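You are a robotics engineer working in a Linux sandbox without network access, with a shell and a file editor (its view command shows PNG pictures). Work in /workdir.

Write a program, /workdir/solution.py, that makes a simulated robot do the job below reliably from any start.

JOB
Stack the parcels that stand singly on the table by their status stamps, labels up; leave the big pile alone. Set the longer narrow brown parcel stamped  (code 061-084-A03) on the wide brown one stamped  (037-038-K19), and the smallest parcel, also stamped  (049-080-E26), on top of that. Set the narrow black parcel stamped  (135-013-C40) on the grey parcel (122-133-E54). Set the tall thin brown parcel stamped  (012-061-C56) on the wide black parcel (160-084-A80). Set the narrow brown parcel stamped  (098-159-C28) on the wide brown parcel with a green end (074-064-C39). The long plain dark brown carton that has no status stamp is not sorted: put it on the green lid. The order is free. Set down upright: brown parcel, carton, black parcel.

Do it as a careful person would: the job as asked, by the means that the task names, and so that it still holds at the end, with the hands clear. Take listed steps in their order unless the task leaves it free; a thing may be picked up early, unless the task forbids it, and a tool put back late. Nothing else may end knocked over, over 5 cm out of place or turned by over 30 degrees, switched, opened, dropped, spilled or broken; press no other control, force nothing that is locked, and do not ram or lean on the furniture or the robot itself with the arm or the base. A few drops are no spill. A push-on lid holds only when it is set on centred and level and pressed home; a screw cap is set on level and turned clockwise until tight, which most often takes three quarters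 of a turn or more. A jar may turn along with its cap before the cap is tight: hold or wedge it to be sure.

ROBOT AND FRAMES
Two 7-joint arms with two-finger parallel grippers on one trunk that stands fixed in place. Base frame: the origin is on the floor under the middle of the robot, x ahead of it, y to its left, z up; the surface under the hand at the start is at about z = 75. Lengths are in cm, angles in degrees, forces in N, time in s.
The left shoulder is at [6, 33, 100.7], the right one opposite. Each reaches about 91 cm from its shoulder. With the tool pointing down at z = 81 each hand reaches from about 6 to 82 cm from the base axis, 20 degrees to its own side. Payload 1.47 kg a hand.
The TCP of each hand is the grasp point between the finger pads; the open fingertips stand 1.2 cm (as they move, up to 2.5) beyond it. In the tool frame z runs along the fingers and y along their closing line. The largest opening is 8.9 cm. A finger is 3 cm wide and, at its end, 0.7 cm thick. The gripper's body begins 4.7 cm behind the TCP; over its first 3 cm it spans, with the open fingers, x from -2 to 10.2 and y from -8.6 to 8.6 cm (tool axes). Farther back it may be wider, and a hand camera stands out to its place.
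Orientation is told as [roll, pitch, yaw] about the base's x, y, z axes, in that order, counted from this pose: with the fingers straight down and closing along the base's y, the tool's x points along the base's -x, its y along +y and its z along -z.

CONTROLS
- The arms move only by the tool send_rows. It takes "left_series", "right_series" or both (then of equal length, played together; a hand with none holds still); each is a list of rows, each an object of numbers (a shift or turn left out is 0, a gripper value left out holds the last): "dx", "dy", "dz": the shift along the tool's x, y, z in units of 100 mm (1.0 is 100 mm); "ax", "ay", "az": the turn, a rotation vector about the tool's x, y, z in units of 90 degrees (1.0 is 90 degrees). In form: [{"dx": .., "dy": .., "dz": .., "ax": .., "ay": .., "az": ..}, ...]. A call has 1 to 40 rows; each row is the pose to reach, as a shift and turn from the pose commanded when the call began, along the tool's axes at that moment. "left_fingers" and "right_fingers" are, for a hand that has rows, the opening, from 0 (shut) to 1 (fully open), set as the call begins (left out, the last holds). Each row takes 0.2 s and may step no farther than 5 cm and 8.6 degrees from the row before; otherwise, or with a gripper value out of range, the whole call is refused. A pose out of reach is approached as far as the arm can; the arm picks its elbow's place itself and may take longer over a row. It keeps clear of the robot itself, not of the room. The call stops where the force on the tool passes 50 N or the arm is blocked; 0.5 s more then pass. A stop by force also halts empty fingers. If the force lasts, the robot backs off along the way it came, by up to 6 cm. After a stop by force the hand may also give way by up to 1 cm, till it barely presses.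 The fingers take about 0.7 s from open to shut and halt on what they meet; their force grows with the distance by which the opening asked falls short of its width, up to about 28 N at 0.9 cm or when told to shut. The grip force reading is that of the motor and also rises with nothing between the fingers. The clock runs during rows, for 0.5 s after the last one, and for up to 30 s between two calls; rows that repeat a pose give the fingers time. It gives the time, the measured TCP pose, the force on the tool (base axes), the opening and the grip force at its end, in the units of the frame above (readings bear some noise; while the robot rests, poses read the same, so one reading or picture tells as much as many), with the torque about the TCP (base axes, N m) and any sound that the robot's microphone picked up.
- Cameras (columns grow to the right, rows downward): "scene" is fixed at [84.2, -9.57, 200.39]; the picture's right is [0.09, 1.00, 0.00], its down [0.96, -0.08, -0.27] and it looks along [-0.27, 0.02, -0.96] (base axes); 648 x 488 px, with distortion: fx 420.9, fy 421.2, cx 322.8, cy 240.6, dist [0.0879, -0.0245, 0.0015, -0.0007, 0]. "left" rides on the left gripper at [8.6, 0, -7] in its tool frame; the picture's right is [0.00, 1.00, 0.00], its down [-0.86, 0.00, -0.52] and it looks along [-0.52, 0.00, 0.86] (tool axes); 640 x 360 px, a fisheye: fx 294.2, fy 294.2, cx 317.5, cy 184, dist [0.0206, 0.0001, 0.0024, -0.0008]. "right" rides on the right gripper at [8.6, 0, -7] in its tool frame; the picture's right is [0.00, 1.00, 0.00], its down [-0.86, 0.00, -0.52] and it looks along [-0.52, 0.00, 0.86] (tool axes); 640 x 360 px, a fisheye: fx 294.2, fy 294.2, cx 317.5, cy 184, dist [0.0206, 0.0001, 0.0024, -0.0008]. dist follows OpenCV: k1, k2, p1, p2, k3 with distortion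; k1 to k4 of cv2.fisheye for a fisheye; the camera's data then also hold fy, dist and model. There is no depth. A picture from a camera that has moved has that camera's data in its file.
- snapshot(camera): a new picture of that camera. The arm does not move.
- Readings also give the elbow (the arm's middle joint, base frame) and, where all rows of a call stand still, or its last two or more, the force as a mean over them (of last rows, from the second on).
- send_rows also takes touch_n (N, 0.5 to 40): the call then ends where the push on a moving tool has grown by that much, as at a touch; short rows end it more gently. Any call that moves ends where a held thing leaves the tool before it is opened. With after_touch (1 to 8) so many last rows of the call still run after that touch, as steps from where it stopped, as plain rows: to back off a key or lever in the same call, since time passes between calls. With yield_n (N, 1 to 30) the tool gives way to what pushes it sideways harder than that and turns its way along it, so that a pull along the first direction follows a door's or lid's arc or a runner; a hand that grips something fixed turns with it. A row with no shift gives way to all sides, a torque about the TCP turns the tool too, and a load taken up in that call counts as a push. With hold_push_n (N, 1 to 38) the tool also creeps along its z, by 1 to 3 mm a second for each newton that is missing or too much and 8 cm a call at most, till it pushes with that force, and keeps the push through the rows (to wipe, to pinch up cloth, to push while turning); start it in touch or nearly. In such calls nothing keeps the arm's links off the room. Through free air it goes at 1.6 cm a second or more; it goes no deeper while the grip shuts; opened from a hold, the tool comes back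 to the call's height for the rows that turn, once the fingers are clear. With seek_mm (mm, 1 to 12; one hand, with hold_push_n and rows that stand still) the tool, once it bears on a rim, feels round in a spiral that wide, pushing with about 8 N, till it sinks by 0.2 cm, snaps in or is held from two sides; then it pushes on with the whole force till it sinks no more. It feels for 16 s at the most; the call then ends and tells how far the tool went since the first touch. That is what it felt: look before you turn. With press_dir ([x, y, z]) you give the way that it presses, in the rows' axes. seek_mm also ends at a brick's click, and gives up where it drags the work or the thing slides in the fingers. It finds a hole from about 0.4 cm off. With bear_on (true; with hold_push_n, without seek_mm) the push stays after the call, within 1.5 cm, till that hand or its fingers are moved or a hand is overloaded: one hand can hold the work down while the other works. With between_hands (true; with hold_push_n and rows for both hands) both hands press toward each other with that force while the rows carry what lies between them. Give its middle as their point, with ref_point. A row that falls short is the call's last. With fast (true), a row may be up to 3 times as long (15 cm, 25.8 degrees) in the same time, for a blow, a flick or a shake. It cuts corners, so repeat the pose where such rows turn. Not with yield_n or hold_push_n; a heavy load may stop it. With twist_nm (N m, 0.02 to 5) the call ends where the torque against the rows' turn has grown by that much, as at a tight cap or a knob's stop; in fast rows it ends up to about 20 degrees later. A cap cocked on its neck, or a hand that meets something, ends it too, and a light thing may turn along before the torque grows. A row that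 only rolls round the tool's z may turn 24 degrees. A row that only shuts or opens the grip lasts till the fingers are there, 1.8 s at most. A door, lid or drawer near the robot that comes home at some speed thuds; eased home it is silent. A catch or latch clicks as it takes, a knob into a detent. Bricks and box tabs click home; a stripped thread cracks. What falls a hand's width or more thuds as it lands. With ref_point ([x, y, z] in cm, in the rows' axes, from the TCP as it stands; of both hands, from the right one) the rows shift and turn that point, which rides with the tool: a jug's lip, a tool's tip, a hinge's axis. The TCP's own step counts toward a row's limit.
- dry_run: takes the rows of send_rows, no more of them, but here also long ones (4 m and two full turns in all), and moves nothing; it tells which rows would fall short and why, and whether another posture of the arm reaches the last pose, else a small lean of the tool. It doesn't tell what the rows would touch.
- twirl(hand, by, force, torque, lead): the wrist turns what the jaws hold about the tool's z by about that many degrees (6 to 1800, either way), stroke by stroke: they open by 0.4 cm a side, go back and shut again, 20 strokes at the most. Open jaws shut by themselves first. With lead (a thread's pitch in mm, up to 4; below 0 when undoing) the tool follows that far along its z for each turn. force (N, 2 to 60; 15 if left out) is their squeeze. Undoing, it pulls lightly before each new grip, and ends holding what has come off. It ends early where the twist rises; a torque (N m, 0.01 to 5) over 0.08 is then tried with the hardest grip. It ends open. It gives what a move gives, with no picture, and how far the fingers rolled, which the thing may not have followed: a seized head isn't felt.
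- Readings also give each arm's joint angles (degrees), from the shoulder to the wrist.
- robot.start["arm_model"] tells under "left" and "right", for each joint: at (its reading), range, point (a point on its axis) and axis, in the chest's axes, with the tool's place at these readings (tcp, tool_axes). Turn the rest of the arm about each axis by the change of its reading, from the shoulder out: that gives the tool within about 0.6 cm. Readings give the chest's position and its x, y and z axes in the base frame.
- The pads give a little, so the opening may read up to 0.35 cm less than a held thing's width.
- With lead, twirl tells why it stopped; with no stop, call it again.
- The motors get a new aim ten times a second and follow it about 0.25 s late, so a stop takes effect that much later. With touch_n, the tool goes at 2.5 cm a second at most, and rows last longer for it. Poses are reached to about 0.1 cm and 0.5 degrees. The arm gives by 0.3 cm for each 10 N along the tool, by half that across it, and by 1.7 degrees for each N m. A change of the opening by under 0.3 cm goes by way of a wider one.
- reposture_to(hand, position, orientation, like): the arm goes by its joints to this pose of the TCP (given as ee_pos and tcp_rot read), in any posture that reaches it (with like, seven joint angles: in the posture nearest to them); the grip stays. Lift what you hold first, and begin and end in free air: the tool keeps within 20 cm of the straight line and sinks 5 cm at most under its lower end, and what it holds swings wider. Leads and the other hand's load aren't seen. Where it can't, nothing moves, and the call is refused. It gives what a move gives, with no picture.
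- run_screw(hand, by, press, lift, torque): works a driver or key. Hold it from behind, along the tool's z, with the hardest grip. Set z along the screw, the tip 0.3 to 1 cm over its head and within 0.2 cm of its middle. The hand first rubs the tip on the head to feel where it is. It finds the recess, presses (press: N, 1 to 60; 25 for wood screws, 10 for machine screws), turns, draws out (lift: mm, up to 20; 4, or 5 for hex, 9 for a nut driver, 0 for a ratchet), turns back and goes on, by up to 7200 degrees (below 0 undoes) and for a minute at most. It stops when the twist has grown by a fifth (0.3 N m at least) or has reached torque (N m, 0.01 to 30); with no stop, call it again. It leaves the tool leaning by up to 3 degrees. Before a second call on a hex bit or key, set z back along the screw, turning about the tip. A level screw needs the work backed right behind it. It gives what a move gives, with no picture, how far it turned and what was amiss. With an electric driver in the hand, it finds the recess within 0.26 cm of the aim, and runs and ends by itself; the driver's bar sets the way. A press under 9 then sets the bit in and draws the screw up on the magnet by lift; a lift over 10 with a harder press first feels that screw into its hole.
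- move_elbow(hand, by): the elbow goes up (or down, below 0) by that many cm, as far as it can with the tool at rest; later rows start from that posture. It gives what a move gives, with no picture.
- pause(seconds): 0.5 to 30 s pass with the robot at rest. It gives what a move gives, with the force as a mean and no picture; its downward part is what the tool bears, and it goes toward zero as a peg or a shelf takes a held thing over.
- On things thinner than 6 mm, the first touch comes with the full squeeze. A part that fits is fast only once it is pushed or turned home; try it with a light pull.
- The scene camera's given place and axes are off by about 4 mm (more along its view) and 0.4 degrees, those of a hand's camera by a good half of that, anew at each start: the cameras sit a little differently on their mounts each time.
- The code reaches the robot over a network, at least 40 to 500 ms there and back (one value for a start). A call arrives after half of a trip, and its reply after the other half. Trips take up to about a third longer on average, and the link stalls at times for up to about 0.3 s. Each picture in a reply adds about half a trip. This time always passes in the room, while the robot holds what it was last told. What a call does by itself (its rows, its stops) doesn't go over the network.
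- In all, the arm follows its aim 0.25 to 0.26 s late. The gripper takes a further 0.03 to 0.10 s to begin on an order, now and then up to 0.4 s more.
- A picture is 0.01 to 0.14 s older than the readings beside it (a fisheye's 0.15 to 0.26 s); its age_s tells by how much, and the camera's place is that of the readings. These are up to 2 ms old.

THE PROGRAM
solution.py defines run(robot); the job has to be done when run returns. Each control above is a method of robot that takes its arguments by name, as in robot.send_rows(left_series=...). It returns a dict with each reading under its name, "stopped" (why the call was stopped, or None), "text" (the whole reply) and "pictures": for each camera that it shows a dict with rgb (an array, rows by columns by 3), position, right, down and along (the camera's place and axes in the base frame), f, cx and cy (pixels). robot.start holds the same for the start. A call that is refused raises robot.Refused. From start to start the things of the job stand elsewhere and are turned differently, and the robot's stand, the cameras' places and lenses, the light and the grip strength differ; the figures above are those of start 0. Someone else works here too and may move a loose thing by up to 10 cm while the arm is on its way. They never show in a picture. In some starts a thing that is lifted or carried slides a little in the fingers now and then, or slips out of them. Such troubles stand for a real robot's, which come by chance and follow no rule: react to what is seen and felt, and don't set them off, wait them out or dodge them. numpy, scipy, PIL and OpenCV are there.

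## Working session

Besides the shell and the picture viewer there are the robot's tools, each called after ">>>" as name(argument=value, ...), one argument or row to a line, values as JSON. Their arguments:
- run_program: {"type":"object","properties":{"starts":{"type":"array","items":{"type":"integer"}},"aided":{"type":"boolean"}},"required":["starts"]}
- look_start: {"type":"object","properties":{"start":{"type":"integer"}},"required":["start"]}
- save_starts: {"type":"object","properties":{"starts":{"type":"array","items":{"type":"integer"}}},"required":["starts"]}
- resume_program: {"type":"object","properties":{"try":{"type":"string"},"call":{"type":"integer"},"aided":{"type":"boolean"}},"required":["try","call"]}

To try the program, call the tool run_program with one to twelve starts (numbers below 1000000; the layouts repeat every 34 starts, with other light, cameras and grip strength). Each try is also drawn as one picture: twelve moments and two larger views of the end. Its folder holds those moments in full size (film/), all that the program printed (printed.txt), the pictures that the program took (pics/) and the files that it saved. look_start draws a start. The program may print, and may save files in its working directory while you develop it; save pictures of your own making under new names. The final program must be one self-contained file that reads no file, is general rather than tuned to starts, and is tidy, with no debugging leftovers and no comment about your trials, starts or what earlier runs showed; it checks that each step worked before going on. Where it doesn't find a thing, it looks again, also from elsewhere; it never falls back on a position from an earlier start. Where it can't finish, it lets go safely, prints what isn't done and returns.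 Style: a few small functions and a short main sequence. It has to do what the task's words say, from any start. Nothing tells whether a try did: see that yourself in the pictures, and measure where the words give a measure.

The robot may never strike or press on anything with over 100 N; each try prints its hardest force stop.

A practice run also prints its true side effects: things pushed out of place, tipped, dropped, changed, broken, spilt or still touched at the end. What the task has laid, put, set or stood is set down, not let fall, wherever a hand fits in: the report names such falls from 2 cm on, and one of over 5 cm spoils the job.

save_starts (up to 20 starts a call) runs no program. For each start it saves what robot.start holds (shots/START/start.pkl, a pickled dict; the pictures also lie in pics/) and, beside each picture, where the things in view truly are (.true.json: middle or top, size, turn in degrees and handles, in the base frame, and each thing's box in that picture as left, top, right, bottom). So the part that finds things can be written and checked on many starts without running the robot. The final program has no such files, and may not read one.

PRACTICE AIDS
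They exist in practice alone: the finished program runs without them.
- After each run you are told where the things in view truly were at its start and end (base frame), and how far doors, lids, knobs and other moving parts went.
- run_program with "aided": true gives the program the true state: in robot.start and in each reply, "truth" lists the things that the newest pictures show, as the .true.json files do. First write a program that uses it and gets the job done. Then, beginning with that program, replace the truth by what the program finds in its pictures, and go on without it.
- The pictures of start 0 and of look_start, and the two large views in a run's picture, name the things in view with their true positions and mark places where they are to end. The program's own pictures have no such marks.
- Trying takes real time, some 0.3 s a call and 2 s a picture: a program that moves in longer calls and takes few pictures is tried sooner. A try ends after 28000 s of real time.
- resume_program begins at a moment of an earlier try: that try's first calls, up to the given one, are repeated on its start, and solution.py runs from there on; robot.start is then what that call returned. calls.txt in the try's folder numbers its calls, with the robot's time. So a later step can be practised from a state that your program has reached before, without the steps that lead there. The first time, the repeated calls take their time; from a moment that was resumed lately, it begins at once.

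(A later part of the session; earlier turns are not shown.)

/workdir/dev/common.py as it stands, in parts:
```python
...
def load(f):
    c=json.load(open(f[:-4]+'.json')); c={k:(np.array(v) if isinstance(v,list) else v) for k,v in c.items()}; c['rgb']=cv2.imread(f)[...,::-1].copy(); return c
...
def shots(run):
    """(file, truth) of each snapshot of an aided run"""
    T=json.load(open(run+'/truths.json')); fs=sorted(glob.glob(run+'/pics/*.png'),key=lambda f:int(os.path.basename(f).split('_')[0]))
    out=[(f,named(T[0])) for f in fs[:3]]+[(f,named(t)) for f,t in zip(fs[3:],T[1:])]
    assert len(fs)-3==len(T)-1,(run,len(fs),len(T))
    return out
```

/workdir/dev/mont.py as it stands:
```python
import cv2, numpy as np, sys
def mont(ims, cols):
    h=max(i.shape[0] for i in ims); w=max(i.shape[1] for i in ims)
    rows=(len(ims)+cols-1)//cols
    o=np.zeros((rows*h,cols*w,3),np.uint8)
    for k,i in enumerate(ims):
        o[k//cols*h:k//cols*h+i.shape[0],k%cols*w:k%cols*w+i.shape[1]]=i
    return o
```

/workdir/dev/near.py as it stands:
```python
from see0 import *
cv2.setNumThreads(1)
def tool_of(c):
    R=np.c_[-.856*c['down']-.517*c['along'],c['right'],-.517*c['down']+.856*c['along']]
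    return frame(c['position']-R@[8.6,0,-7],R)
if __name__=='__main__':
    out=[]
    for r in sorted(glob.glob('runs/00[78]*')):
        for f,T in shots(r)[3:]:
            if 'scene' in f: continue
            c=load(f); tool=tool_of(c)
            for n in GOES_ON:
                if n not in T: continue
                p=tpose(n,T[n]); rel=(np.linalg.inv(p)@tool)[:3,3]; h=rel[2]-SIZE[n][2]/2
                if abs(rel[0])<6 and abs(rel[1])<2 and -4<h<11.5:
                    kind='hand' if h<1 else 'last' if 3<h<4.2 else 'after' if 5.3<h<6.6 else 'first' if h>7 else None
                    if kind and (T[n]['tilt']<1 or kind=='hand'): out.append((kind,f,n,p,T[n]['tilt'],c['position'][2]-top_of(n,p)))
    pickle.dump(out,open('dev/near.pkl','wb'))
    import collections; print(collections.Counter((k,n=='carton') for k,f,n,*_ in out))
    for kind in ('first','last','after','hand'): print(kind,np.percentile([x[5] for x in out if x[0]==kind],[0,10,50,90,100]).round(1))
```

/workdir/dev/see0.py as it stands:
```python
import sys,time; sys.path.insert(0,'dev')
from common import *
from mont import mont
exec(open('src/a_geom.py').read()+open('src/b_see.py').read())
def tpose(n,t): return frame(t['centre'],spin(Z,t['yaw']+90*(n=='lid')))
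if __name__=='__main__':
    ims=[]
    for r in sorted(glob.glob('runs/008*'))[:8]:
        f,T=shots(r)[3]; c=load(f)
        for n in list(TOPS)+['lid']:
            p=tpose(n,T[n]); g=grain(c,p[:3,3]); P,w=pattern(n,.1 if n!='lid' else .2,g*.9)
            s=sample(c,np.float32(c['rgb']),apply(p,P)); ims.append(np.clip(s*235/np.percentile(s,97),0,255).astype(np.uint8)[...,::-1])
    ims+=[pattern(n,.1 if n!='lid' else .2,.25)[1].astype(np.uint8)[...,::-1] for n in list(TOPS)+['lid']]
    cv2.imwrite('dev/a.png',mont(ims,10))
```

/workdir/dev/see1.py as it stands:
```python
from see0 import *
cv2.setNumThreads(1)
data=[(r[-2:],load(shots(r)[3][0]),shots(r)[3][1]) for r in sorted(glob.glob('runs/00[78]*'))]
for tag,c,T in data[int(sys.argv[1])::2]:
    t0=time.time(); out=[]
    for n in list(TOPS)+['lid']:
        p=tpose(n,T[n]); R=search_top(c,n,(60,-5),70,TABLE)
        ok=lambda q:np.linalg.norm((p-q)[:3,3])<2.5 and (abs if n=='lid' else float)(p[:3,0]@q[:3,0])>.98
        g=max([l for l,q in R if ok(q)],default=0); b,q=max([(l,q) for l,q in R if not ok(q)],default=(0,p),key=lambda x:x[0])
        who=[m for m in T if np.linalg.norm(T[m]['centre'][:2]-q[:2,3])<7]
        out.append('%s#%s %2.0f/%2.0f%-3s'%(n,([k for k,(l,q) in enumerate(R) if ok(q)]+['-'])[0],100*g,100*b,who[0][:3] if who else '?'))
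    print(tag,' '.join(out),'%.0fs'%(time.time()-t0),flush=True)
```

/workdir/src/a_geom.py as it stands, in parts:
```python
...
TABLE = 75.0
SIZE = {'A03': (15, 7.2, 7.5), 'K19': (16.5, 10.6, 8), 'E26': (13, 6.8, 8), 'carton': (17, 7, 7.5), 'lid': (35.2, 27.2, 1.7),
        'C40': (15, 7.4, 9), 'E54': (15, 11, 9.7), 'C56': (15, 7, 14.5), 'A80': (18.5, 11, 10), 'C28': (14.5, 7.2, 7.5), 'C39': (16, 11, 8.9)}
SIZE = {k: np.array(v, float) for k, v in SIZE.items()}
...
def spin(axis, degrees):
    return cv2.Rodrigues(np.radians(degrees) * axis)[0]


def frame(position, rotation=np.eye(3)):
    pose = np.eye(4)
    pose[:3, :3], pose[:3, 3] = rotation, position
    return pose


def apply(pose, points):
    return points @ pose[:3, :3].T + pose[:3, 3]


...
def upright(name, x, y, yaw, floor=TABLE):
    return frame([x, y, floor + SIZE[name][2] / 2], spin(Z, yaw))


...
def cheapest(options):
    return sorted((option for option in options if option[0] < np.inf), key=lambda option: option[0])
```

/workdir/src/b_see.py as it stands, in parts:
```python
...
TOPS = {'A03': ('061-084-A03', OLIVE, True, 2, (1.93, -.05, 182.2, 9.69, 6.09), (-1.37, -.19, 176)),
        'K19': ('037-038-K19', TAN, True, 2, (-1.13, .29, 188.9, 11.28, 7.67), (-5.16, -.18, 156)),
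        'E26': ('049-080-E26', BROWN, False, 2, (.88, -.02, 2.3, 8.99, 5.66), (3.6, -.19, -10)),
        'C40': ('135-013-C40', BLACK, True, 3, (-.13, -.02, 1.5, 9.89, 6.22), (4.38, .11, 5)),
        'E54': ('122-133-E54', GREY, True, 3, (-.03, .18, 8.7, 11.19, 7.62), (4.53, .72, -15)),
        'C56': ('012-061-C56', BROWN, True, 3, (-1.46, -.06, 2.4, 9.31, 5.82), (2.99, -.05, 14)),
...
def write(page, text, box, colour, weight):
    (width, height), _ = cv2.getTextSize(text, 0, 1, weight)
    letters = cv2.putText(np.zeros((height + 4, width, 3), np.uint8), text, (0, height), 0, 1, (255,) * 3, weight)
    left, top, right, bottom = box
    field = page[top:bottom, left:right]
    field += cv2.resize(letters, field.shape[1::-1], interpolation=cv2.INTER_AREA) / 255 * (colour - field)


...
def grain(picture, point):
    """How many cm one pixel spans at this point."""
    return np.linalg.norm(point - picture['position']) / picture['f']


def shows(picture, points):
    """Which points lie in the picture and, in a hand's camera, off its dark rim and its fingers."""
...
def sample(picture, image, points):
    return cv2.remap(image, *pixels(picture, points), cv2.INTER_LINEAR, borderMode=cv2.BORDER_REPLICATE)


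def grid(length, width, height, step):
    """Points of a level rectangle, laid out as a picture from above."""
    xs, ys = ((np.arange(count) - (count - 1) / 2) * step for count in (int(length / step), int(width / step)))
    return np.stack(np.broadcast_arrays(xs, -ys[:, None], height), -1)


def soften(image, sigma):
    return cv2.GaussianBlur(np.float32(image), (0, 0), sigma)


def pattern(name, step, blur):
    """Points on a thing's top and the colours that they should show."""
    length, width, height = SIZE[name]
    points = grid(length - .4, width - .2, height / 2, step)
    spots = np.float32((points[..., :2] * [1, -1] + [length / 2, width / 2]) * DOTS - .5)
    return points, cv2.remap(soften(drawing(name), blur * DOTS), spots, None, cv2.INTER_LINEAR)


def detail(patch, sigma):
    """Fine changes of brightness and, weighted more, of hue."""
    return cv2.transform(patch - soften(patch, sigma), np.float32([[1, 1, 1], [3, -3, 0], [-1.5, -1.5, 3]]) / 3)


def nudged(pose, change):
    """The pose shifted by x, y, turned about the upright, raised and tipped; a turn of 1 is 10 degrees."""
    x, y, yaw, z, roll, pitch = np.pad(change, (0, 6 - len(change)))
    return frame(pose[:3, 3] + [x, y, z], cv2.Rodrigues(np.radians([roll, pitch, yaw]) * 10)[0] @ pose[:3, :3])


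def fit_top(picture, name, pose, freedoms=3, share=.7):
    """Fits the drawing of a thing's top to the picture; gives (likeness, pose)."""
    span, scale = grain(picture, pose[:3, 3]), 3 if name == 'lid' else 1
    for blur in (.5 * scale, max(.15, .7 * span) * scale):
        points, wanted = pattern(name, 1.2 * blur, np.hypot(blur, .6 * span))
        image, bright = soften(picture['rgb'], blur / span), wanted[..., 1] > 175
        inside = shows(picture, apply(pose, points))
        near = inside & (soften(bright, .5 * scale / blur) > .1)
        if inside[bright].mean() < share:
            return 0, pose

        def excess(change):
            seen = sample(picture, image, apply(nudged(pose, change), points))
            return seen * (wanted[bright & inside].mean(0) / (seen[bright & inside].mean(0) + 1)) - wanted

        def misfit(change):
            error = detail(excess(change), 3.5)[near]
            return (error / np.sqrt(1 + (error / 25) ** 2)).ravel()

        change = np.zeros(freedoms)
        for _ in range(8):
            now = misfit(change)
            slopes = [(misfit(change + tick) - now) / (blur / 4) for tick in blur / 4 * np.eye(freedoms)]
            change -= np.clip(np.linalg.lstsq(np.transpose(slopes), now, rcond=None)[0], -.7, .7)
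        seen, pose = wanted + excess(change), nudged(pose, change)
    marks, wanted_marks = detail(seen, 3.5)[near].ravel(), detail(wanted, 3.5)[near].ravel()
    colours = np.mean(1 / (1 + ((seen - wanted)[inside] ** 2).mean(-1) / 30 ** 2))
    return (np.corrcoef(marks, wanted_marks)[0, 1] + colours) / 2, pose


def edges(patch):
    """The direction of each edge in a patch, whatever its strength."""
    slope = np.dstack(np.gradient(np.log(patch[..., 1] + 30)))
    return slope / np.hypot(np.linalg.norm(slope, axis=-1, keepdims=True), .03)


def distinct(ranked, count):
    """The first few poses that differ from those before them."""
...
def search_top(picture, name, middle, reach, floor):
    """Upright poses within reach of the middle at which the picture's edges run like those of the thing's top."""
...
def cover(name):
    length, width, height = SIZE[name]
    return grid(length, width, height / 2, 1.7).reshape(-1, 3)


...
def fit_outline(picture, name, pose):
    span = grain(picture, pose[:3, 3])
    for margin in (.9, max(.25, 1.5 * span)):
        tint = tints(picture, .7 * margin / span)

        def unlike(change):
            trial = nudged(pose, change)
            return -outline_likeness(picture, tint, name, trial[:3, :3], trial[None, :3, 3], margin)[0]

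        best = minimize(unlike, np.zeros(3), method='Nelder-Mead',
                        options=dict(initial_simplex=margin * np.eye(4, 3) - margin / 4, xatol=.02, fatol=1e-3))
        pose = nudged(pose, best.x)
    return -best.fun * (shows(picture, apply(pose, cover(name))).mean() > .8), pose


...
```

View /workdir/dev/a.png

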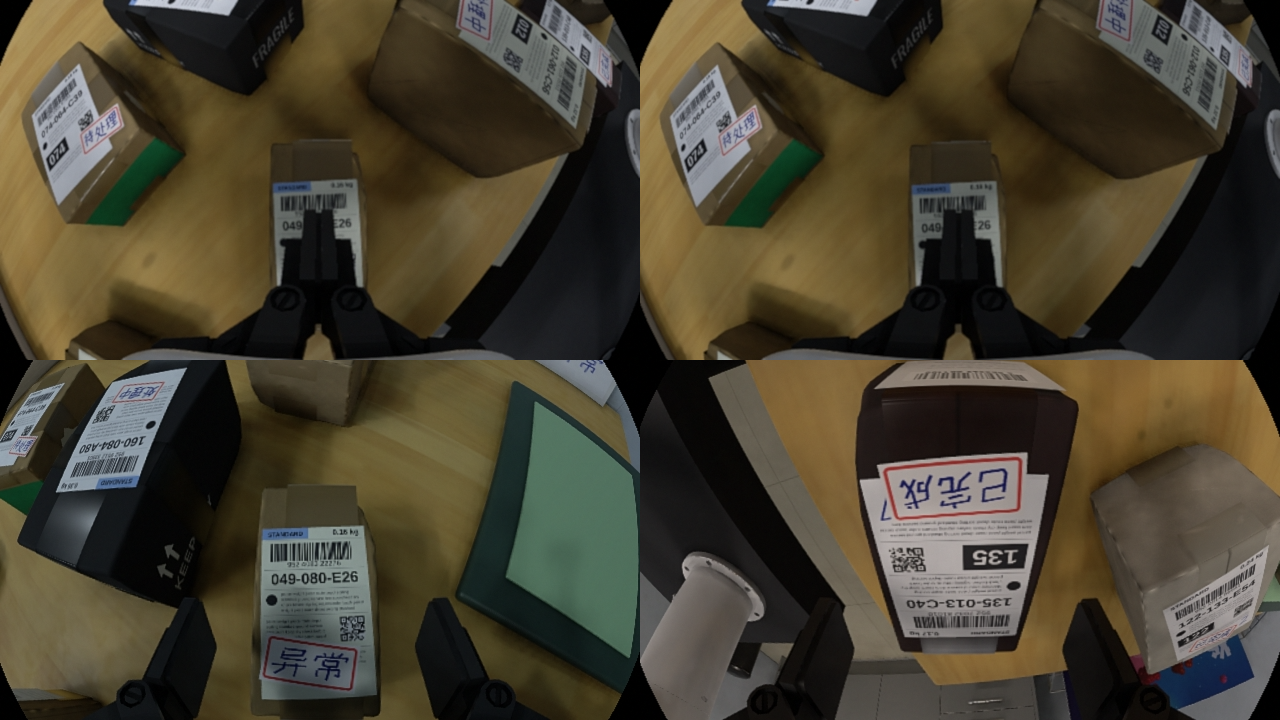

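```bash
cd /workdir; python - <<'EOF'
s=open('src/b_see.py').read()
a=s.index('def nudged'); b=s.index('def edges')
new='''def nudged(pose, change):
    """The pose shifted by x, y and turned about the upright; a turn of 1 is 10 degrees."""
    return frame(pose[:3, 3] + [*change[:2], 0], spin(Z, 10 * change[2]) @ pose[:3, :3])


def relit(seen, wanted, paper, sigma):
    """A patch with the light's colour and the shadows taken out, judged by its white paper."""
    seen = seen * (wanted[paper].mean(0) / (seen[paper].mean(0) + 1))
    return seen * ((soften(wanted[..., 1] * paper, sigma) + 2) / (soften(seen[..., 1] * paper, sigma) + 2))[..., None]


def descend(misfit, tick):
    """The change of x, y and turn that makes the misfit least."""
    change = np.zeros(3)
    for _ in range(8):
        now = misfit(change)
        slopes = [(misfit(change + step) - now) / tick for step in tick * np.eye(3)]
        step = np.linalg.lstsq(np.transpose(slopes), now, rcond=None)[0]
        change -= step / max(1, np.linalg.norm(step) / .7)
    return change


def fit_top(picture, name, pose):
    """Fits the drawing of a thing's top to the picture; gives (likeness, pose)."""
    span, scale = grain(picture, pose[:3, 3]), 3 if name == 'lid' else 1
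    for blur in (.7 * scale, max(.3, .7 * span) * scale):
        points, wanted = pattern(name, 1.2 * blur, np.hypot(blur, .6 * span))
        image, bright = soften(picture['rgb'], blur / span), wanted[..., 1] > 175
        inside = shows(picture, apply(pose, points))
        near = inside & (soften(bright, .5 * scale / blur) > .1)
        if inside[bright].mean() < .6:
            return 0, pose

        def excess(change):
            seen = sample(picture, image, apply(nudged(pose, change), points))
            return relit(seen, wanted, bright & inside, scale / blur) - wanted

        change = descend(lambda change: np.tanh(detail(excess(change))[near] / 30).ravel(), blur / 4)
        error, pose = excess(change), nudged(pose, change)
    marks = np.corrcoef(detail(wanted + error)[near].ravel(), detail(wanted)[near].ravel())[0, 1]
    colours = np.mean(1 / (1 + (error[inside] ** 2).mean(-1) / 30 ** 2))
    return (marks + colours) / 2, pose


'''
s=s[:a]+new+s[b:]
s=s.replace('''def detail(patch, sigma):''','''def detail(patch):''').replace("patch - soften(patch, sigma), np.float32([[1, 1, 1]","patch - soften(patch, 3.5), np.float32([[1, 1, 1]")
open('src/b_see.py','w').write(s)
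s=open('dev/see1.py').read()
s=s.replace("R=search_top(c,n,(60,-5),70,TABLE)","R=[fit_top(c,n,q) for q in search_top(c,n,(60,-5),70,TABLE)]")
open('dev/see1.py','w').write(s)
EOF
export OMP_NUM_THREADS=1; (python dev/see1.py 0 > /tmp/o0 & python dev/see1.py 1 > /tmp/o1; wait); cat /tmp/o0 /tmp/o1
```

```text
t1 A03#0 95/78C28 K19#0 94/83C39 E26#0 94/80C28 C40#2 89/81C56 E54#1 93/79K19 C56#1 93/84A03 A80#0 92/78A80 C28#0 92/79A03 C39#0 90/82K19 lid#2 94/61?   17s
13 A03#0 95/79C28 K19#0 91/80C39 E26#0 85/82C28 C40#0 92/76A03 E54#1 92/82K19 C56#1 95/81A03 A80#0 92/77A80 C28#0 94/79A03 C39#0 88/82K19 lid#0 99/33?   16s
t3 A03#2 87/80C56 K19#0 93/84C39 E26#0 93/81C28 C40#0 93/78A03 E54#2 88/79K19 C56#1 94/81A03 A80#0 92/77A80 C28#0 90/77E26 C39#0 91/85K19 lid#6 96/45?   13s
t6 A03#0 95/80C28 K19#1 90/83C39 E26#0 90/84C28 C40#0 84/79C56 E54#0 91/79K19 C56#0 88/83C40 A80#0 96/81A80 C28#0 94/79A03 C39#0 90/82K19 lid#0 96/54?   13s
34 A03#0 93/77C28 K19#0 93/81C39 E26#0 91/81C28 C40#2 91/78C56 E54#0 92/78K19 C56#0 91/77A03 A80#0 95/79A80 C28#0 92/78E26 C39#0 88/85K19 lid#0 97/55?   11s
36 A03#0 95/78C28 K19#0 89/79C39 E26#0 90/82C28 C40#1 84/80A03 E54#1 92/77K19 C56#0 91/82C40 A80#0 96/81A80 C28#0 90/79A03 C39#0 86/80K19 lid#0 97/51?   11s
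38 A03#0 95/79C28 K19#0 89/82C39 E26#0 88/80C28 C40#0 87/80A03 E54#0 91/78K19 C56#0 91/83A03 A80#0 94/77A80 C28#0 92/79A03 C39#0 88/80K19 lid#0 96/41?   11s
40 A03#0 96/78C28 K19#0 94/81C39 E26#0 90/83C28 C40#3 91/81C56 E54#0 91/79K19 C56#0 91/83A03 A80#0 92/76A80 C28#0 91/79A03 C39#0 88/85K19 lid#4 97/54?   11s
42 A03#0 95/75C28 K19#0 94/84C39 E26#2 83/79C28 C40#1 92/75C56 E54#0 93/81K19 C56#0 92/82A03 A80#0 96/80A80 C28#0 87/82A03 C39#0 91/85K19 lid#0 96/41lid 12s
44 A03#0 94/80C28 K19#0 92/82C39 E26#0 90/81C28 C40#0 91/81A03 E54#0 91/79K19 C56#0 88/80A03 A80#0 90/79A80 C28#0 92/76E26 C39#0 88/84K19 lid#4 97/61?   11s
11 A03#0 95/80C28 K19#0 93/80E54 E26#0 93/82C28 C40#0 92/77C56 E54#0 91/78K19 C56#0 93/81A03 A80#0 93/79A80 C28#0 92/81A03 C39#0 86/82K19 lid#2 98/57?   17s
t2 A03#0 96/79C28 K19#0 93/83C39 E26#0 93/80C28 C40#2 86/80A03 E54#0 92/80K19 C56#0 93/83C40 A80#0 96/77A80 C28#2 92/79E26 C39#0 88/84K19 lid#0 97/53?   17s
t5 A03#0 95/79C28 K19#0 94/82C39 E26#0 95/79C28 C40#1 90/77A03 E54#1 92/79K19 C56#1 94/82A03 A80#0 97/81A80 C28#1 91/82E26 C39#0 88/84K19 lid#2 96/42?   16s
t9 A03#0 94/79C28 K19#0 92/83C39 E26#0 94/81C28 C40#1 83/80A03 E54#1 91/80K19 C56#0 90/83A03 A80#0 95/77A80 C28#1 92/83E26 C39#0 88/82K19 lid#-  0/63?   12s
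35 A03#0 91/77C28 K19#0 94/79C39 E26#0 94/76C28 C40#0 89/80A03 E54#0 93/79K19 C56#1 92/88A03 A80#0 95/81A80 C28#0 92/82E26 C39#0 86/82K19 lid#0 97/59?   11s
37 A03#1 87/80C28 K19#0 94/84C39 E26#0 94/81C28 C40#0 91/76C56 E54#1 91/79K19 C56#0 94/79A03 A80#0 96/79A80 C28#0 92/78A03 C39#0 91/86K19 lid#4 96/39?   11s
39 A03#0 96/80C28 K19#0 94/81C39 E26#0 94/78C28 C40#0 91/77A03 E54#1 92/78K19 C56#0 93/81C40 A80#0 94/80A80 C28#1 91/81E26 C39#0 87/83K19 lid#4 97/44?   12s
41 A03#0 95/79C28 K19#0 94/81C39 E26#0 86/81C28 C40#1 87/80C56 E54#1 93/78K19 C56#0 94/86A03 A80#0 89/77A80 C28#0 92/82A03 C39#0 88/85K19 lid#0 96/54lid 12s
43 A03#0 95/78C28 K19#0 89/82E54 E26#0 93/84C28 C40#2 84/78C56 E54#0 93/77K19 C56#0 93/81A03 A80#0 96/76A80 C28#1 91/79E26 C39#0 83/79K19 lid#2 97/61?   12s
45 A03#1 95/80C28 K19#0 94/82C39 E26#0 91/81C28 C40#1 93/77C56 E54#1 92/79K19 C56#0 95/82A03 A80#0 96/81A80 C28#0 94/81E26 C39#0 89/83K19 lid#0 97/42?   13s
```

```bash
cd /workdir; cat > dev/see12.py <<'EOF'
from see0 import *
cv2.setNumThreads(1)
def search(picture, name, middle, reach, floor, mode):
    step = 1.2 if name == 'lid' else .5
    wanted, count = edges(pattern(name, step, .8 * step)[1]), int(reach / step)
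    image = soften(picture['rgb'], .6 * step / grain(picture, [*middle, floor]))
    area = grid(*(np.array(wanted.shape[1::-1]) + 2 * count + .5) * step, SIZE[name][2] / 2, step)
    shifts, peaks = grid(*[(2 * count + 1.5) * step] * 2, 0, step), []
    for yaw in range(0, 360, 10):
        pose = upright(name, *middle, yaw, floor)
        E=edges(sample(picture, image, apply(pose, area)))
        match = cv2.matchTemplate(E, wanted, cv2.TM_CCORR) / (wanted ** 2).sum() if mode==0 else cv2.matchTemplate(E, wanted, cv2.TM_CCORR_NORMED)
        peak = (match > .25) & (match == cv2.dilate(match, np.ones((9, 9)))) & (np.linalg.norm(shifts, axis=-1) < reach)
        peaks += [(-value, pose @ frame(shift)) for value, shift in zip(match[peak], shifts[peak])]
    R=cheapest(peaks); P=distinct([pose for _, pose in R], 20)
    return [([-v for v,q in R if q is p][0],p) for p in P]
data=[(r[-2:],load(shots(r)[3][0]),shots(r)[3][1]) for r in sorted(glob.glob('runs/00[78]*'))]
mode=int(sys.argv[1])
for tag,c,T in data:
    out=[]
    for n in list(TOPS)+['lid']:
        p=tpose(n,T[n]); R=search(c,n,(60,-5),70,TABLE,mode)
        ok=lambda q:np.linalg.norm((p-q)[:3,3])<3.5 and (abs if n=='lid' else float)(p[:3,0]@q[:3,0])>.98
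        k=([k for k,(l,q) in enumerate(R) if ok(q)]+[-1])[0]
        out.append('%s#%d %2.0f'%(n,k,100*R[k][0]))
    print(mode,tag,' '.join(out),flush=True)
EOF
export OMP_NUM_THREADS=1; (python dev/see12.py 0 > /tmp/o0 & python dev/see12.py 1 > /tmp/o1; wait); cat /tmp/o0 /tmp/o1
```

```text
0 t1 A03#0 93 K19#0 90 E26#0 87 C40#2 78 E54#1 84 C56#1 84 A80#0 76 C28#0 81 C39#0 91 lid#2 53
0 11 A03#0 78 K19#0 82 E26#0 88 C40#0 82 E54#0 85 C56#0 81 A80#0 73 C28#0 82 C39#0 83 lid#2 48
0 13 A03#0 85 K19#0 85 E26#0 71 C40#0 87 E54#1 85 C56#1 79 A80#0 73 C28#0 85 C39#0 86 lid#0 73
0 t2 A03#0 91 K19#0 84 E26#0 86 C40#2 74 E54#0 90 C56#0 88 A80#0 71 C28#2 72 C39#0 76 lid#0 58
0 t3 A03#2 72 K19#0 79 E26#0 76 C40#0 90 E54#2 73 C56#1 82 A80#0 82 C28#0 82 C39#0 84 lid#6 47
0 t5 A03#0 79 K19#0 86 E26#0 89 C40#1 77 E54#1 88 C56#1 84 A80#0 79 C28#1 80 C39#0 89 lid#2 49
0 t6 A03#0 84 K19#1 77 E26#0 83 C40#0 77 E54#0 87 C56#0 84 A80#0 78 C28#0 86 C39#0 86 lid#0 50
0 t9 A03#0 78 K19#0 84 E26#0 89 C40#1 79 E54#1 82 C56#0 85 A80#0 72 C28#1 82 C39#0 91 lid#10 50
0 34 A03#0 87 K19#0 83 E26#0 82 C40#2 77 E54#0 84 C56#0 87 A80#0 73 C28#0 85 C39#0 75 lid#0 47
0 35 A03#0 90 K19#0 91 E26#0 81 C40#0 86 E54#0 93 C56#1 85 A80#0 77 C28#0 78 C39#0 83 lid#0 55
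0 36 A03#0 91 K19#0 86 E26#0 79 C40#1 78 E54#1 83 C56#0 84 A80#0 80 C28#0 79 C39#0 81 lid#0 57
0 37 A03#1 78 K19#0 90 E26#0 78 C40#0 88 E54#1 78 C56#0 87 A80#0 76 C28#0 78 C39#0 84 lid#4 49
0 38 A03#0 89 K19#0 79 E26#0 75 C40#0 86 E54#0 87 C56#0 90 A80#0 78 C28#0 82 C39#0 81 lid#0 55
0 39 A03#0 87 K19#0 87 E26#0 88 C40#0 80 E54#1 82 C56#0 83 A80#0 77 C28#1 80 C39#0 84 lid#4 48
0 40 A03#0 94 K19#0 84 E26#0 86 C40#3 69 E54#0 94 C56#0 85 A80#0 80 C28#0 80 C39#0 85 lid#4 48
0 41 A03#0 91 K19#0 89 E26#0 72 C40#1 80 E54#1 87 C56#0 80 A80#0 65 C28#0 72 C39#0 81 lid#0 52
0 42 A03#0 88 K19#0 83 E26#2 62 C40#1 80 E54#0 92 C56#0 87 A80#0 79 C28#0 79 C39#0 84 lid#0 55
0 43 A03#0 86 K19#0 83 E26#0 82 C40#2 63 E54#0 83 C56#0 86 A80#0 68 C28#1 76 C39#0 85 lid#2 52
0 44 A03#0 83 K19#0 81 E26#0 83 C40#0 85 E54#0 85 C56#0 82 A80#0 77 C28#0 85 C39#0 88 lid#4 48
0 45 A03#1 83 K19#0 87 E26#0 80 C40#1 83 E54#1 87 C56#0 88 A80#0 81 C28#0 85 C39#0 86 lid#0 51
1 t1 A03#0 86 K19#0 82 E26#0 85 C40#2 75 E54#0 77 C56#1 77 A80#0 69 C28#0 76 C39#0 84 lid#8 54
1 11 A03#0 72 K19#0 74 E26#0 83 C40#1 77 E54#0 77 C56#0 77 A80#0 65 C28#0 77 C39#0 74 lid#6 50
1 13 A03#0 79 K19#0 79 E26#0 67 C40#0 82 E54#1 79 C56#0 74 A80#0 65 C28#0 79 C39#0 80 lid#0 75
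1 t2 A03#0 85 K19#0 78 E26#0 81 C40#2 70 E54#0 82 C56#0 82 A80#0 65 C28#1 67 C39#0 69 lid#0 60
1 t3 A03#3 64 K19#0 75 E26#0 74 C40#0 86 E54#1 66 C56#1 77 A80#0 74 C28#0 77 C39#0 78 lid#6 49
1 t5 A03#0 76 K19#0 80 E26#0 83 C40#1 76 E54#0 82 C56#1 78 A80#0 72 C28#1 74 C39#0 83 lid#4 50
1 t6 A03#0 80 K19#2 71 E26#0 78 C40#0 75 E54#0 78 C56#0 76 A80#0 69 C28#0 81 C39#0 79 lid#6 51
1 t9 A03#0 72 K19#0 78 E26#0 85 C40#1 76 E54#1 75 C56#0 79 A80#0 65 C28#1 77 C39#0 84 lid#12 52
1 34 A03#0 79 K19#0 78 E26#0 77 C40#2 74 E54#0 78 C56#0 80 A80#0 65 C28#0 79 C39#0 70 lid#6 49
1 35 A03#0 82 K19#0 84 E26#0 79 C40#0 82 E54#0 86 C56#1 78 A80#0 71 C28#0 72 C39#0 75 lid#4 57
1 36 A03#0 87 K19#0 79 E26#0 75 C40#2 75 E54#1 75 C56#0 79 A80#0 73 C28#0 75 C39#0 74 lid#2 58
1 37 A03#1 69 K19#0 84 E26#0 76 C40#0 84 E54#1 73 C56#0 81 A80#0 69 C28#0 74 C39#0 77 lid#6 50
1 38 A03#0 84 K19#1 73 E26#0 73 C40#0 83 E54#0 80 C56#0 85 A80#0 70 C28#0 78 C39#0 74 lid#2 58
1 39 A03#0 84 K19#0 80 E26#0 82 C40#0 78 E54#1 75 C56#1 76 A80#0 70 C28#1 73 C39#0 79 lid#12 50
1 40 A03#0 89 K19#0 78 E26#0 81 C40#3 66 E54#0 85 C56#0 78 A80#0 72 C28#0 74 C39#0 78 lid#6 49
1 41 A03#0 84 K19#0 82 E26#0 68 C40#1 76 E54#0 80 C56#0 74 A80#1 57 C28#0 69 C39#0 75 lid#6 54
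1 42 A03#0 82 K19#0 79 E26#3 58 C40#1 77 E54#0 83 C56#0 81 A80#0 71 C28#0 74 C39#0 76 lid#0 55
1 43 A03#0 82 K19#0 76 E26#0 78 C40#5 61 E54#0 76 C56#0 79 A80#0 62 C28#1 70 C39#0 78 lid#10 53
1 44 A03#0 77 K19#0 76 E26#0 79 C40#0 83 E54#0 76 C56#0 75 A80#0 67 C28#0 79 C39#0 80 lid#2 49
1 45 A03#0 77 K19#0 81 E26#0 77 C40#1 80 E54#1 79 C56#0 83 A80#0 75 C28#0 79 C39#0 80 lid#2 52
```

```bash
cd /workdir; sed -e "s/step = 1.2 if name == 'lid' else .5/step = mode/" -e "s/if mode==0 else/if 1 else/" -e "s/mode=int(sys.argv\[1\])/mode=float(sys.argv[1])/" -e "s/for n in list(TOPS)+\['lid'\]/for n in ['lid']/" -e "s/print(mode,tag,' '.join(out),flush=True)/print(' '.join(out),end=' ',flush=True)/" dev/see12.py > dev/see13.py
export OMP_NUM_THREADS=1; (python dev/see13.py .5 > /tmp/o0 & python dev/see13.py .75 > /tmp/o1; wait); cat /tmp/o0; echo; cat /tmp/o1
```

```text
lid#0 75 lid#0 70 lid#0 90 lid#0 85 lid#0 80 lid#0 74 lid#0 72 lid#0 76 lid#0 65 lid#0 84 lid#0 87 lid#0 79 lid#0 74 lid#0 70 lid#0 72 lid#0 73 lid#0 86 lid#0 81 lid#0 79 lid#0 75 
lid#0 76 lid#0 75 lid#0 90 lid#0 84 lid#0 80 lid#0 76 lid#0 76 lid#0 80 lid#0 70 lid#0 82 lid#0 86 lid#0 81 lid#0 78 lid#0 75 lid#0 77 lid#0 76 lid#0 82 lid#0 78 lid#0 80 lid#0 78 
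```

```bash
cd /workdir; python - <<'EOF'
s=open('src/b_see.py').read()
s=s.replace("""    step = 1.2 if name == 'lid' else .5
    wanted, count""","""    step = .5
    wanted, count""")
open('src/b_see.py','w').write(s)
EOF
cat > dev/near7.py <<'EOF'
from near import *
D=pickle.load(open('dev/near.pkl','rb'))
np.set_printoptions(precision=2,suppress=True,linewidth=170)
exec(open('src/b_see.py').read().replace('.mean() > .8)','.mean() > .4)'))
e=lambda q:np.r_[q[:3,3],Rotation.from_matrix(q[:3,:3]).as_rotvec(degrees=True)]
rng=np.random.default_rng(1)
for kind in (('first','after'),('last',))[int(sys.argv[1])]:
    for k,f,n,p,tilt,h in [x for x in D if x[0]==kind and x[2]=='carton']:
        c=load(f); t0=time.time()
        l,q=fit_outline(c,n,nudged(p,rng.normal(size=3)*[.3,.3,.1])); t=time.time()-t0
        W=[]
        for _ in range(5):
            a=rng.uniform(0,6.3); d=rng.uniform(4,10)
            lw,w=fit_outline(c,n,nudged(p,[d*np.cos(a),d*np.sin(a),rng.normal()])); d=e(np.linalg.inv(p)@w)
            if np.hypot(d[0],d[1])>1.5: W.append((round(float(lw),2),d[[0,1]].round(0).tolist()))
        print(kind,f[9:].replace('/pics',''),'h%.0f vis %.2f L %.2f'%(h,shows(c,apply(p,cover(n))).mean(),l),e(np.linalg.inv(p)@q)[[0,1,5]],max(W,default=''),'%.2fs'%t,flush=True)
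EOF
export OMP_NUM_THREADS=1; (python dev/near7.py 0 > /tmp/o0 & python dev/near7.py 1 > /tmp/o1; wait); cat /tmp/o0 /tmp/o1
```

```text
first start1/061_right.png h21 vis 0.90 L 0.81 [-0.01  0.11  0.53] (0.69, [-4.0, 0.0]) 0.13s
first start11/090_right.png h19 vis 1.00 L 0.81 [ 0.12 -0.05 -0.3 ] (0.13, [-2.0, 8.0]) 0.10s
first start13/113_right.png h13 vis 1.00 L 0.70 [-0.11  0.19 -2.67] (0.26, [-5.0, 9.0]) 0.11s
first start13/136_right.png h20 vis 1.00 L 0.77 [ 0.04  0.1  -0.91] (0.23, [10.0, -4.0]) 0.10s
first start2/091_right.png h16 vis 1.00 L 0.71 [-0.2   0.05 -0.31] (0.53, [2.0, 0.0]) 0.10s
first start3/088_right.png h20 vis 1.00 L 0.71 [-0.03 -0.09 -0.49]  0.09s
first start3/109_right.png h19 vis 1.00 L 0.79 [ 0.09 -0.01 -0.02] (0.08, [8.0, -5.0]) 0.10s
first start5/116_right.png h15 vis 1.00 L 0.75 [ 0.05 -0.04 -0.12] (0.2, [7.0, -9.0]) 0.10s
first start5/139_right.png h19 vis 1.00 L 0.80 [ 0.33 -0.02 -0.67] (0.12, [3.0, 11.0]) 0.09s
first start6/060_right.png h15 vis 1.00 L 0.83 [ 0.17 -0.   -0.9 ]  0.11s
first start6/084_right.png h19 vis 1.00 L 0.75 [ 0.15 -0.06  0.32] (0.31, [7.0, -0.0]) 0.10s
first start9/095_right.png h20 vis 1.00 L 0.86 [-0.09 -0.1  -0.24] (0.0, [-6.0, 8.0]) 0.09s
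first start34/052_right.png h18 vis 1.00 L 0.73 [-0.05 -0.28  0.59] (0.08, [3.0, 9.0]) 0.10s
first start35/067_right.png h21 vis 0.90 L 0.81 [-0.54 -0.18  0.69] (0.7, [-4.0, -0.0]) 0.10s
first start36/062_right.png h16 vis 1.00 L 0.81 [0.21 0.15 0.27] (0.26, [-9.0, 0.0]) 0.11s
first start37/053_right.png h20 vis 1.00 L 0.74 [ 0.03  0.17 -0.2 ] (0.39, [-6.0, 0.0]) 0.10s
first start38/057_right.png h16 vis 1.00 L 0.78 [-0.09  0.42 -2.87] (0.38, [3.0, 0.0]) 0.11s
first start39/106_right.png h15 vis 1.00 L 0.81 [0.12 0.08 0.13] (0.22, [2.0, -3.0]) 0.11s
first start39/125_right.png h19 vis 1.00 L 0.85 [ 0.21 -0.04 -0.18]  0.12s
first start39/145_right.png h19 vis 1.00 L 0.83 [ 0.1  -0.07  0.31] (0.48, [-5.0, -0.0]) 0.12s
first start40/055_right.png h15 vis 1.00 L 0.82 [ 0.29  0.11 -0.92] (0.34, [-0.0, -8.0]) 0.12s
first start40/078_right.png h19 vis 1.00 L 0.76 [0.23 0.04 0.47] (0.28, [9.0, 4.0]) 0.10s
first start40/086_right.png h19 vis 1.00 L 0.77 [0.17 0.1  0.7 ] (0.54, [3.0, 0.0]) 0.10s
first start41/083_right.png h18 vis 1.00 L 0.78 [-0.33  0.22 -1.14] (0.49, [-5.0, 0.0]) 0.09s
first start42/085_right.png h18 vis 1.00 L 0.83 [ 0.25  0.09 -0.21] (0.44, [-5.0, 0.0]) 0.12s
first start43/104_right.png h20 vis 1.00 L 0.84 [-0.19  0.06 -0.52] (0.28, [8.0, 0.0]) 0.11s
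first start44/055_right.png h18 vis 1.00 L 0.84 [-0.12  0.03 -0.59] (0.17, [-2.0, 4.0]) 0.13s
first start45/055_right.png h19 vis 1.00 L 0.84 [ 0.12 -0.26 -0.14] (0.19, [3.0, 4.0]) 0.12s
after start1/082_right.png h17 vis 0.90 L 0.89 [-0.06  0.1  -0.95] (0.68, [-4.0, 0.0]) 0.11s
after start11/109_right.png h17 vis 1.00 L 0.81 [-0.08 -0.03 -1.18] (0.17, [-4.0, -4.0]) 0.09s
after start13/131_right.png h11 vis 1.00 L 0.74 [-0.29  0.07 -1.44] (0.19, [2.0, 9.0]) 0.13s
after start13/154_right.png h17 vis 1.00 L 0.85 [ 0.19  0.03 -0.  ] (0.29, [9.0, -0.0]) 0.10s
after start2/110_right.png h15 vis 1.00 L 0.82 [ 0.16  0.05 -0.44] (0.43, [5.0, -0.0]) 0.11s
after start3/128_right.png h17 vis 1.00 L 0.84 [ 0.23 -0.01 -0.96] (0.49, [3.0, 0.0]) 0.12s
after start5/134_right.png h13 vis 1.00 L 0.68 [ 0.08 -0.07 -0.54] (0.4, [5.0, -0.0]) 0.10s
after start5/157_right.png h17 vis 1.00 L 0.83 [ 0.16  0.04 -0.94] (0.36, [6.0, 0.0]) 0.09s
after start6/079_right.png h11 vis 1.00 L 0.76 [ 0.38 -0.04 -0.8 ] (0.41, [9.0, 9.0]) 0.08s
after start6/103_right.png h17 vis 0.90 L 0.84 [-0.07  0.   -0.66] (0.66, [5.0, -0.0]) 0.09s
after start9/114_right.png h17 vis 1.00 L 0.88 [ 0.   -0.05 -0.99] (0.06, [3.0, -10.0]) 0.10s
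after start35/084_right.png h17 vis 0.90 L 0.85 [-0.41  0.09  0.08] (0.69, [-3.0, 0.0]) 0.08s
after start36/078_right.png h15 vis 1.00 L 0.83 [ 0.12  0.18 -0.08] (0.51, [3.0, 0.0]) 0.10s
after start37/069_right.png h17 vis 0.90 L 0.85 [-0.12 -0.03 -0.71] (0.26, [-7.0, -1.0]) 0.10s
after start38/073_right.png h15 vis 1.00 L 0.86 [-0.05  0.19 -0.17] (0.59, [-2.0, 0.0]) 0.10s
after start39/121_right.png h13 vis 1.00 L 0.72 [-0.02  0.05 -0.51] (0.21, [-7.0, -3.0]) 0.12s
after start39/160_right.png h17 vis 1.00 L 0.84 [ 0.18  0.04 -0.2 ] (0.6, [-3.0, 0.0]) 0.12s
after start40/073_right.png h11 vis 1.00 L 0.76 [ 0.47 -0.03 -1.47] (0.27, [8.0, 4.0]) 0.12s
after start40/102_right.png h17 vis 0.90 L 0.84 [ 0.02  0.11 -0.25] (0.71, [-2.0, 0.0]) 0.11s
after start42/101_right.png h16 vis 1.00 L 0.85 [ 0.27  0.15 -0.31] (0.14, [-1.0, 2.0]) 0.10s
after start43/120_right.png h17 vis 1.00 L 0.86 [-0.22 -0.   -1.3 ] (0.04, [-0.0, 7.0]) 0.11s
after start44/072_right.png h16 vis 1.00 L 0.81 [ 0.09 -0.1  -0.36] (0.19, [5.0, -2.0]) 0.09s
after start45/071_right.png h17 vis 1.00 L 0.83 [ 0.15 -0.24 -0.51]  0.09s
last start1/065_right.png h15 vis 0.80 L 0.77 [0.18 0.09 0.84] (0.64, [-5.0, 0.0]) 0.11s
last start11/093_right.png h14 vis 0.90 L 0.77 [-0.   -0.06 -0.3 ] (0.14, [7.0, 5.0]) 0.09s
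last start13/116_right.png h9 vis 1.00 L 0.64 [-0.08  0.01 -1.04] (0.32, [-4.0, 10.0]) 0.08s
last start13/139_right.png h14 vis 0.90 L 0.75 [ 0.12  0.09 -0.47] (0.63, [3.0, 0.0]) 0.09s
last start2/094_right.png h12 vis 1.00 L 0.69 [0.17 0.1  0.54] (0.29, [-7.0, 0.0]) 0.11s
last start3/091_right.png h14 vis 0.90 L 0.68 [-0.08 -0.11  0.37] (0.59, [2.0, -0.0]) 0.09s
last start3/112_right.png h14 vis 1.00 L 0.72 [-0.01 -0.07  0.04] (0.41, [6.0, -0.0]) 0.09s
last start5/120_right.png h11 vis 1.00 L 0.71 [-0.04 -0.11  0.17] (0.27, [4.0, -9.0]) 0.12s
last start5/142_right.png h14 vis 0.90 L 0.76 [ 0.13 -0.05 -0.45] (0.59, [-4.0, -0.0]) 0.11s
last start6/063_right.png h9 vis 1.00 L 0.76 [ 0.3   0.02 -0.07] (0.22, [7.0, -2.0]) 0.11s
last start6/087_right.png h14 vis 0.80 L 0.74 [ 0.25 -0.02  0.09] (0.59, [5.0, -0.0]) 0.12s
last start9/098_right.png h15 vis 1.00 L 0.82 [ 0.08 -0.11  0.68] (0.66, [-3.0, -0.0]) 0.14s
last start34/055_right.png h14 vis 0.90 L 0.67 [-0.52 -0.24  0.26] (0.42, [5.0, -0.0]) 0.11s
last start35/070_right.png h15 vis 0.80 L 0.77 [-0.49 -0.17  1.07] (0.64, [-5.0, -0.0]) 0.12s
last start36/065_right.png h12 vis 1.00 L 0.79 [0.23 0.18 0.45] (0.4, [-5.0, 0.0]) 0.11s
last start37/056_right.png h14 vis 0.90 L 0.73 [-0.13  0.18 -0.09] (0.64, [1.0, 0.0]) 0.12s
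last start38/060_right.png h12 vis 1.00 L 0.76 [-0.02  0.24 -1.43] (0.36, [8.0, 0.0]) 0.12s
last start39/109_right.png h11 vis 1.00 L 0.76 [0.05 0.03 0.4 ] (0.0, [-9.0, 9.0]) 0.12s
last start39/129_right.png h14 vis 0.90 L 0.80 [ 0.19 -0.08  0.69] (0.61, [-4.0, -0.0]) 0.11s
last start39/148_right.png h14 vis 0.90 L 0.80 [ 0.15 -0.05  0.01] (0.61, [-3.0, -0.0]) 0.13s
last start40/058_right.png h9 vis 1.00 L 0.76 [ 0.37  0.11 -0.13] (0.41, [0.0, -9.0]) 0.08s
last start40/090_right.png h14 vis 0.80 L 0.74 [0.18 0.11 0.42] (0.59, [5.0, 0.0]) 0.12s
last start41/087_right.png h13 vis 1.00 L 0.73 [-0.36  0.21 -1.  ] (0.63, [4.0, 0.0]) 0.12s
last start42/088_right.png h14 vis 1.00 L 0.82 [ 0.22  0.03 -0.44] (0.65, [4.0, -0.0]) 0.09s
last start43/107_right.png h15 vis 1.00 L 0.79 [-0.06  0.06 -0.29] (0.55, [5.0, -0.0]) 0.11s
last start44/059_right.png h14 vis 1.00 L 0.79 [-0.22 -0.01  0.07] (0.54, [-9.0, 0.0]) 0.12s
last start45/058_right.png h14 vis 0.90 L 0.81 [ 0.   -0.24 -0.09] (0.47, [3.0, -0.0]) 0.15s
```

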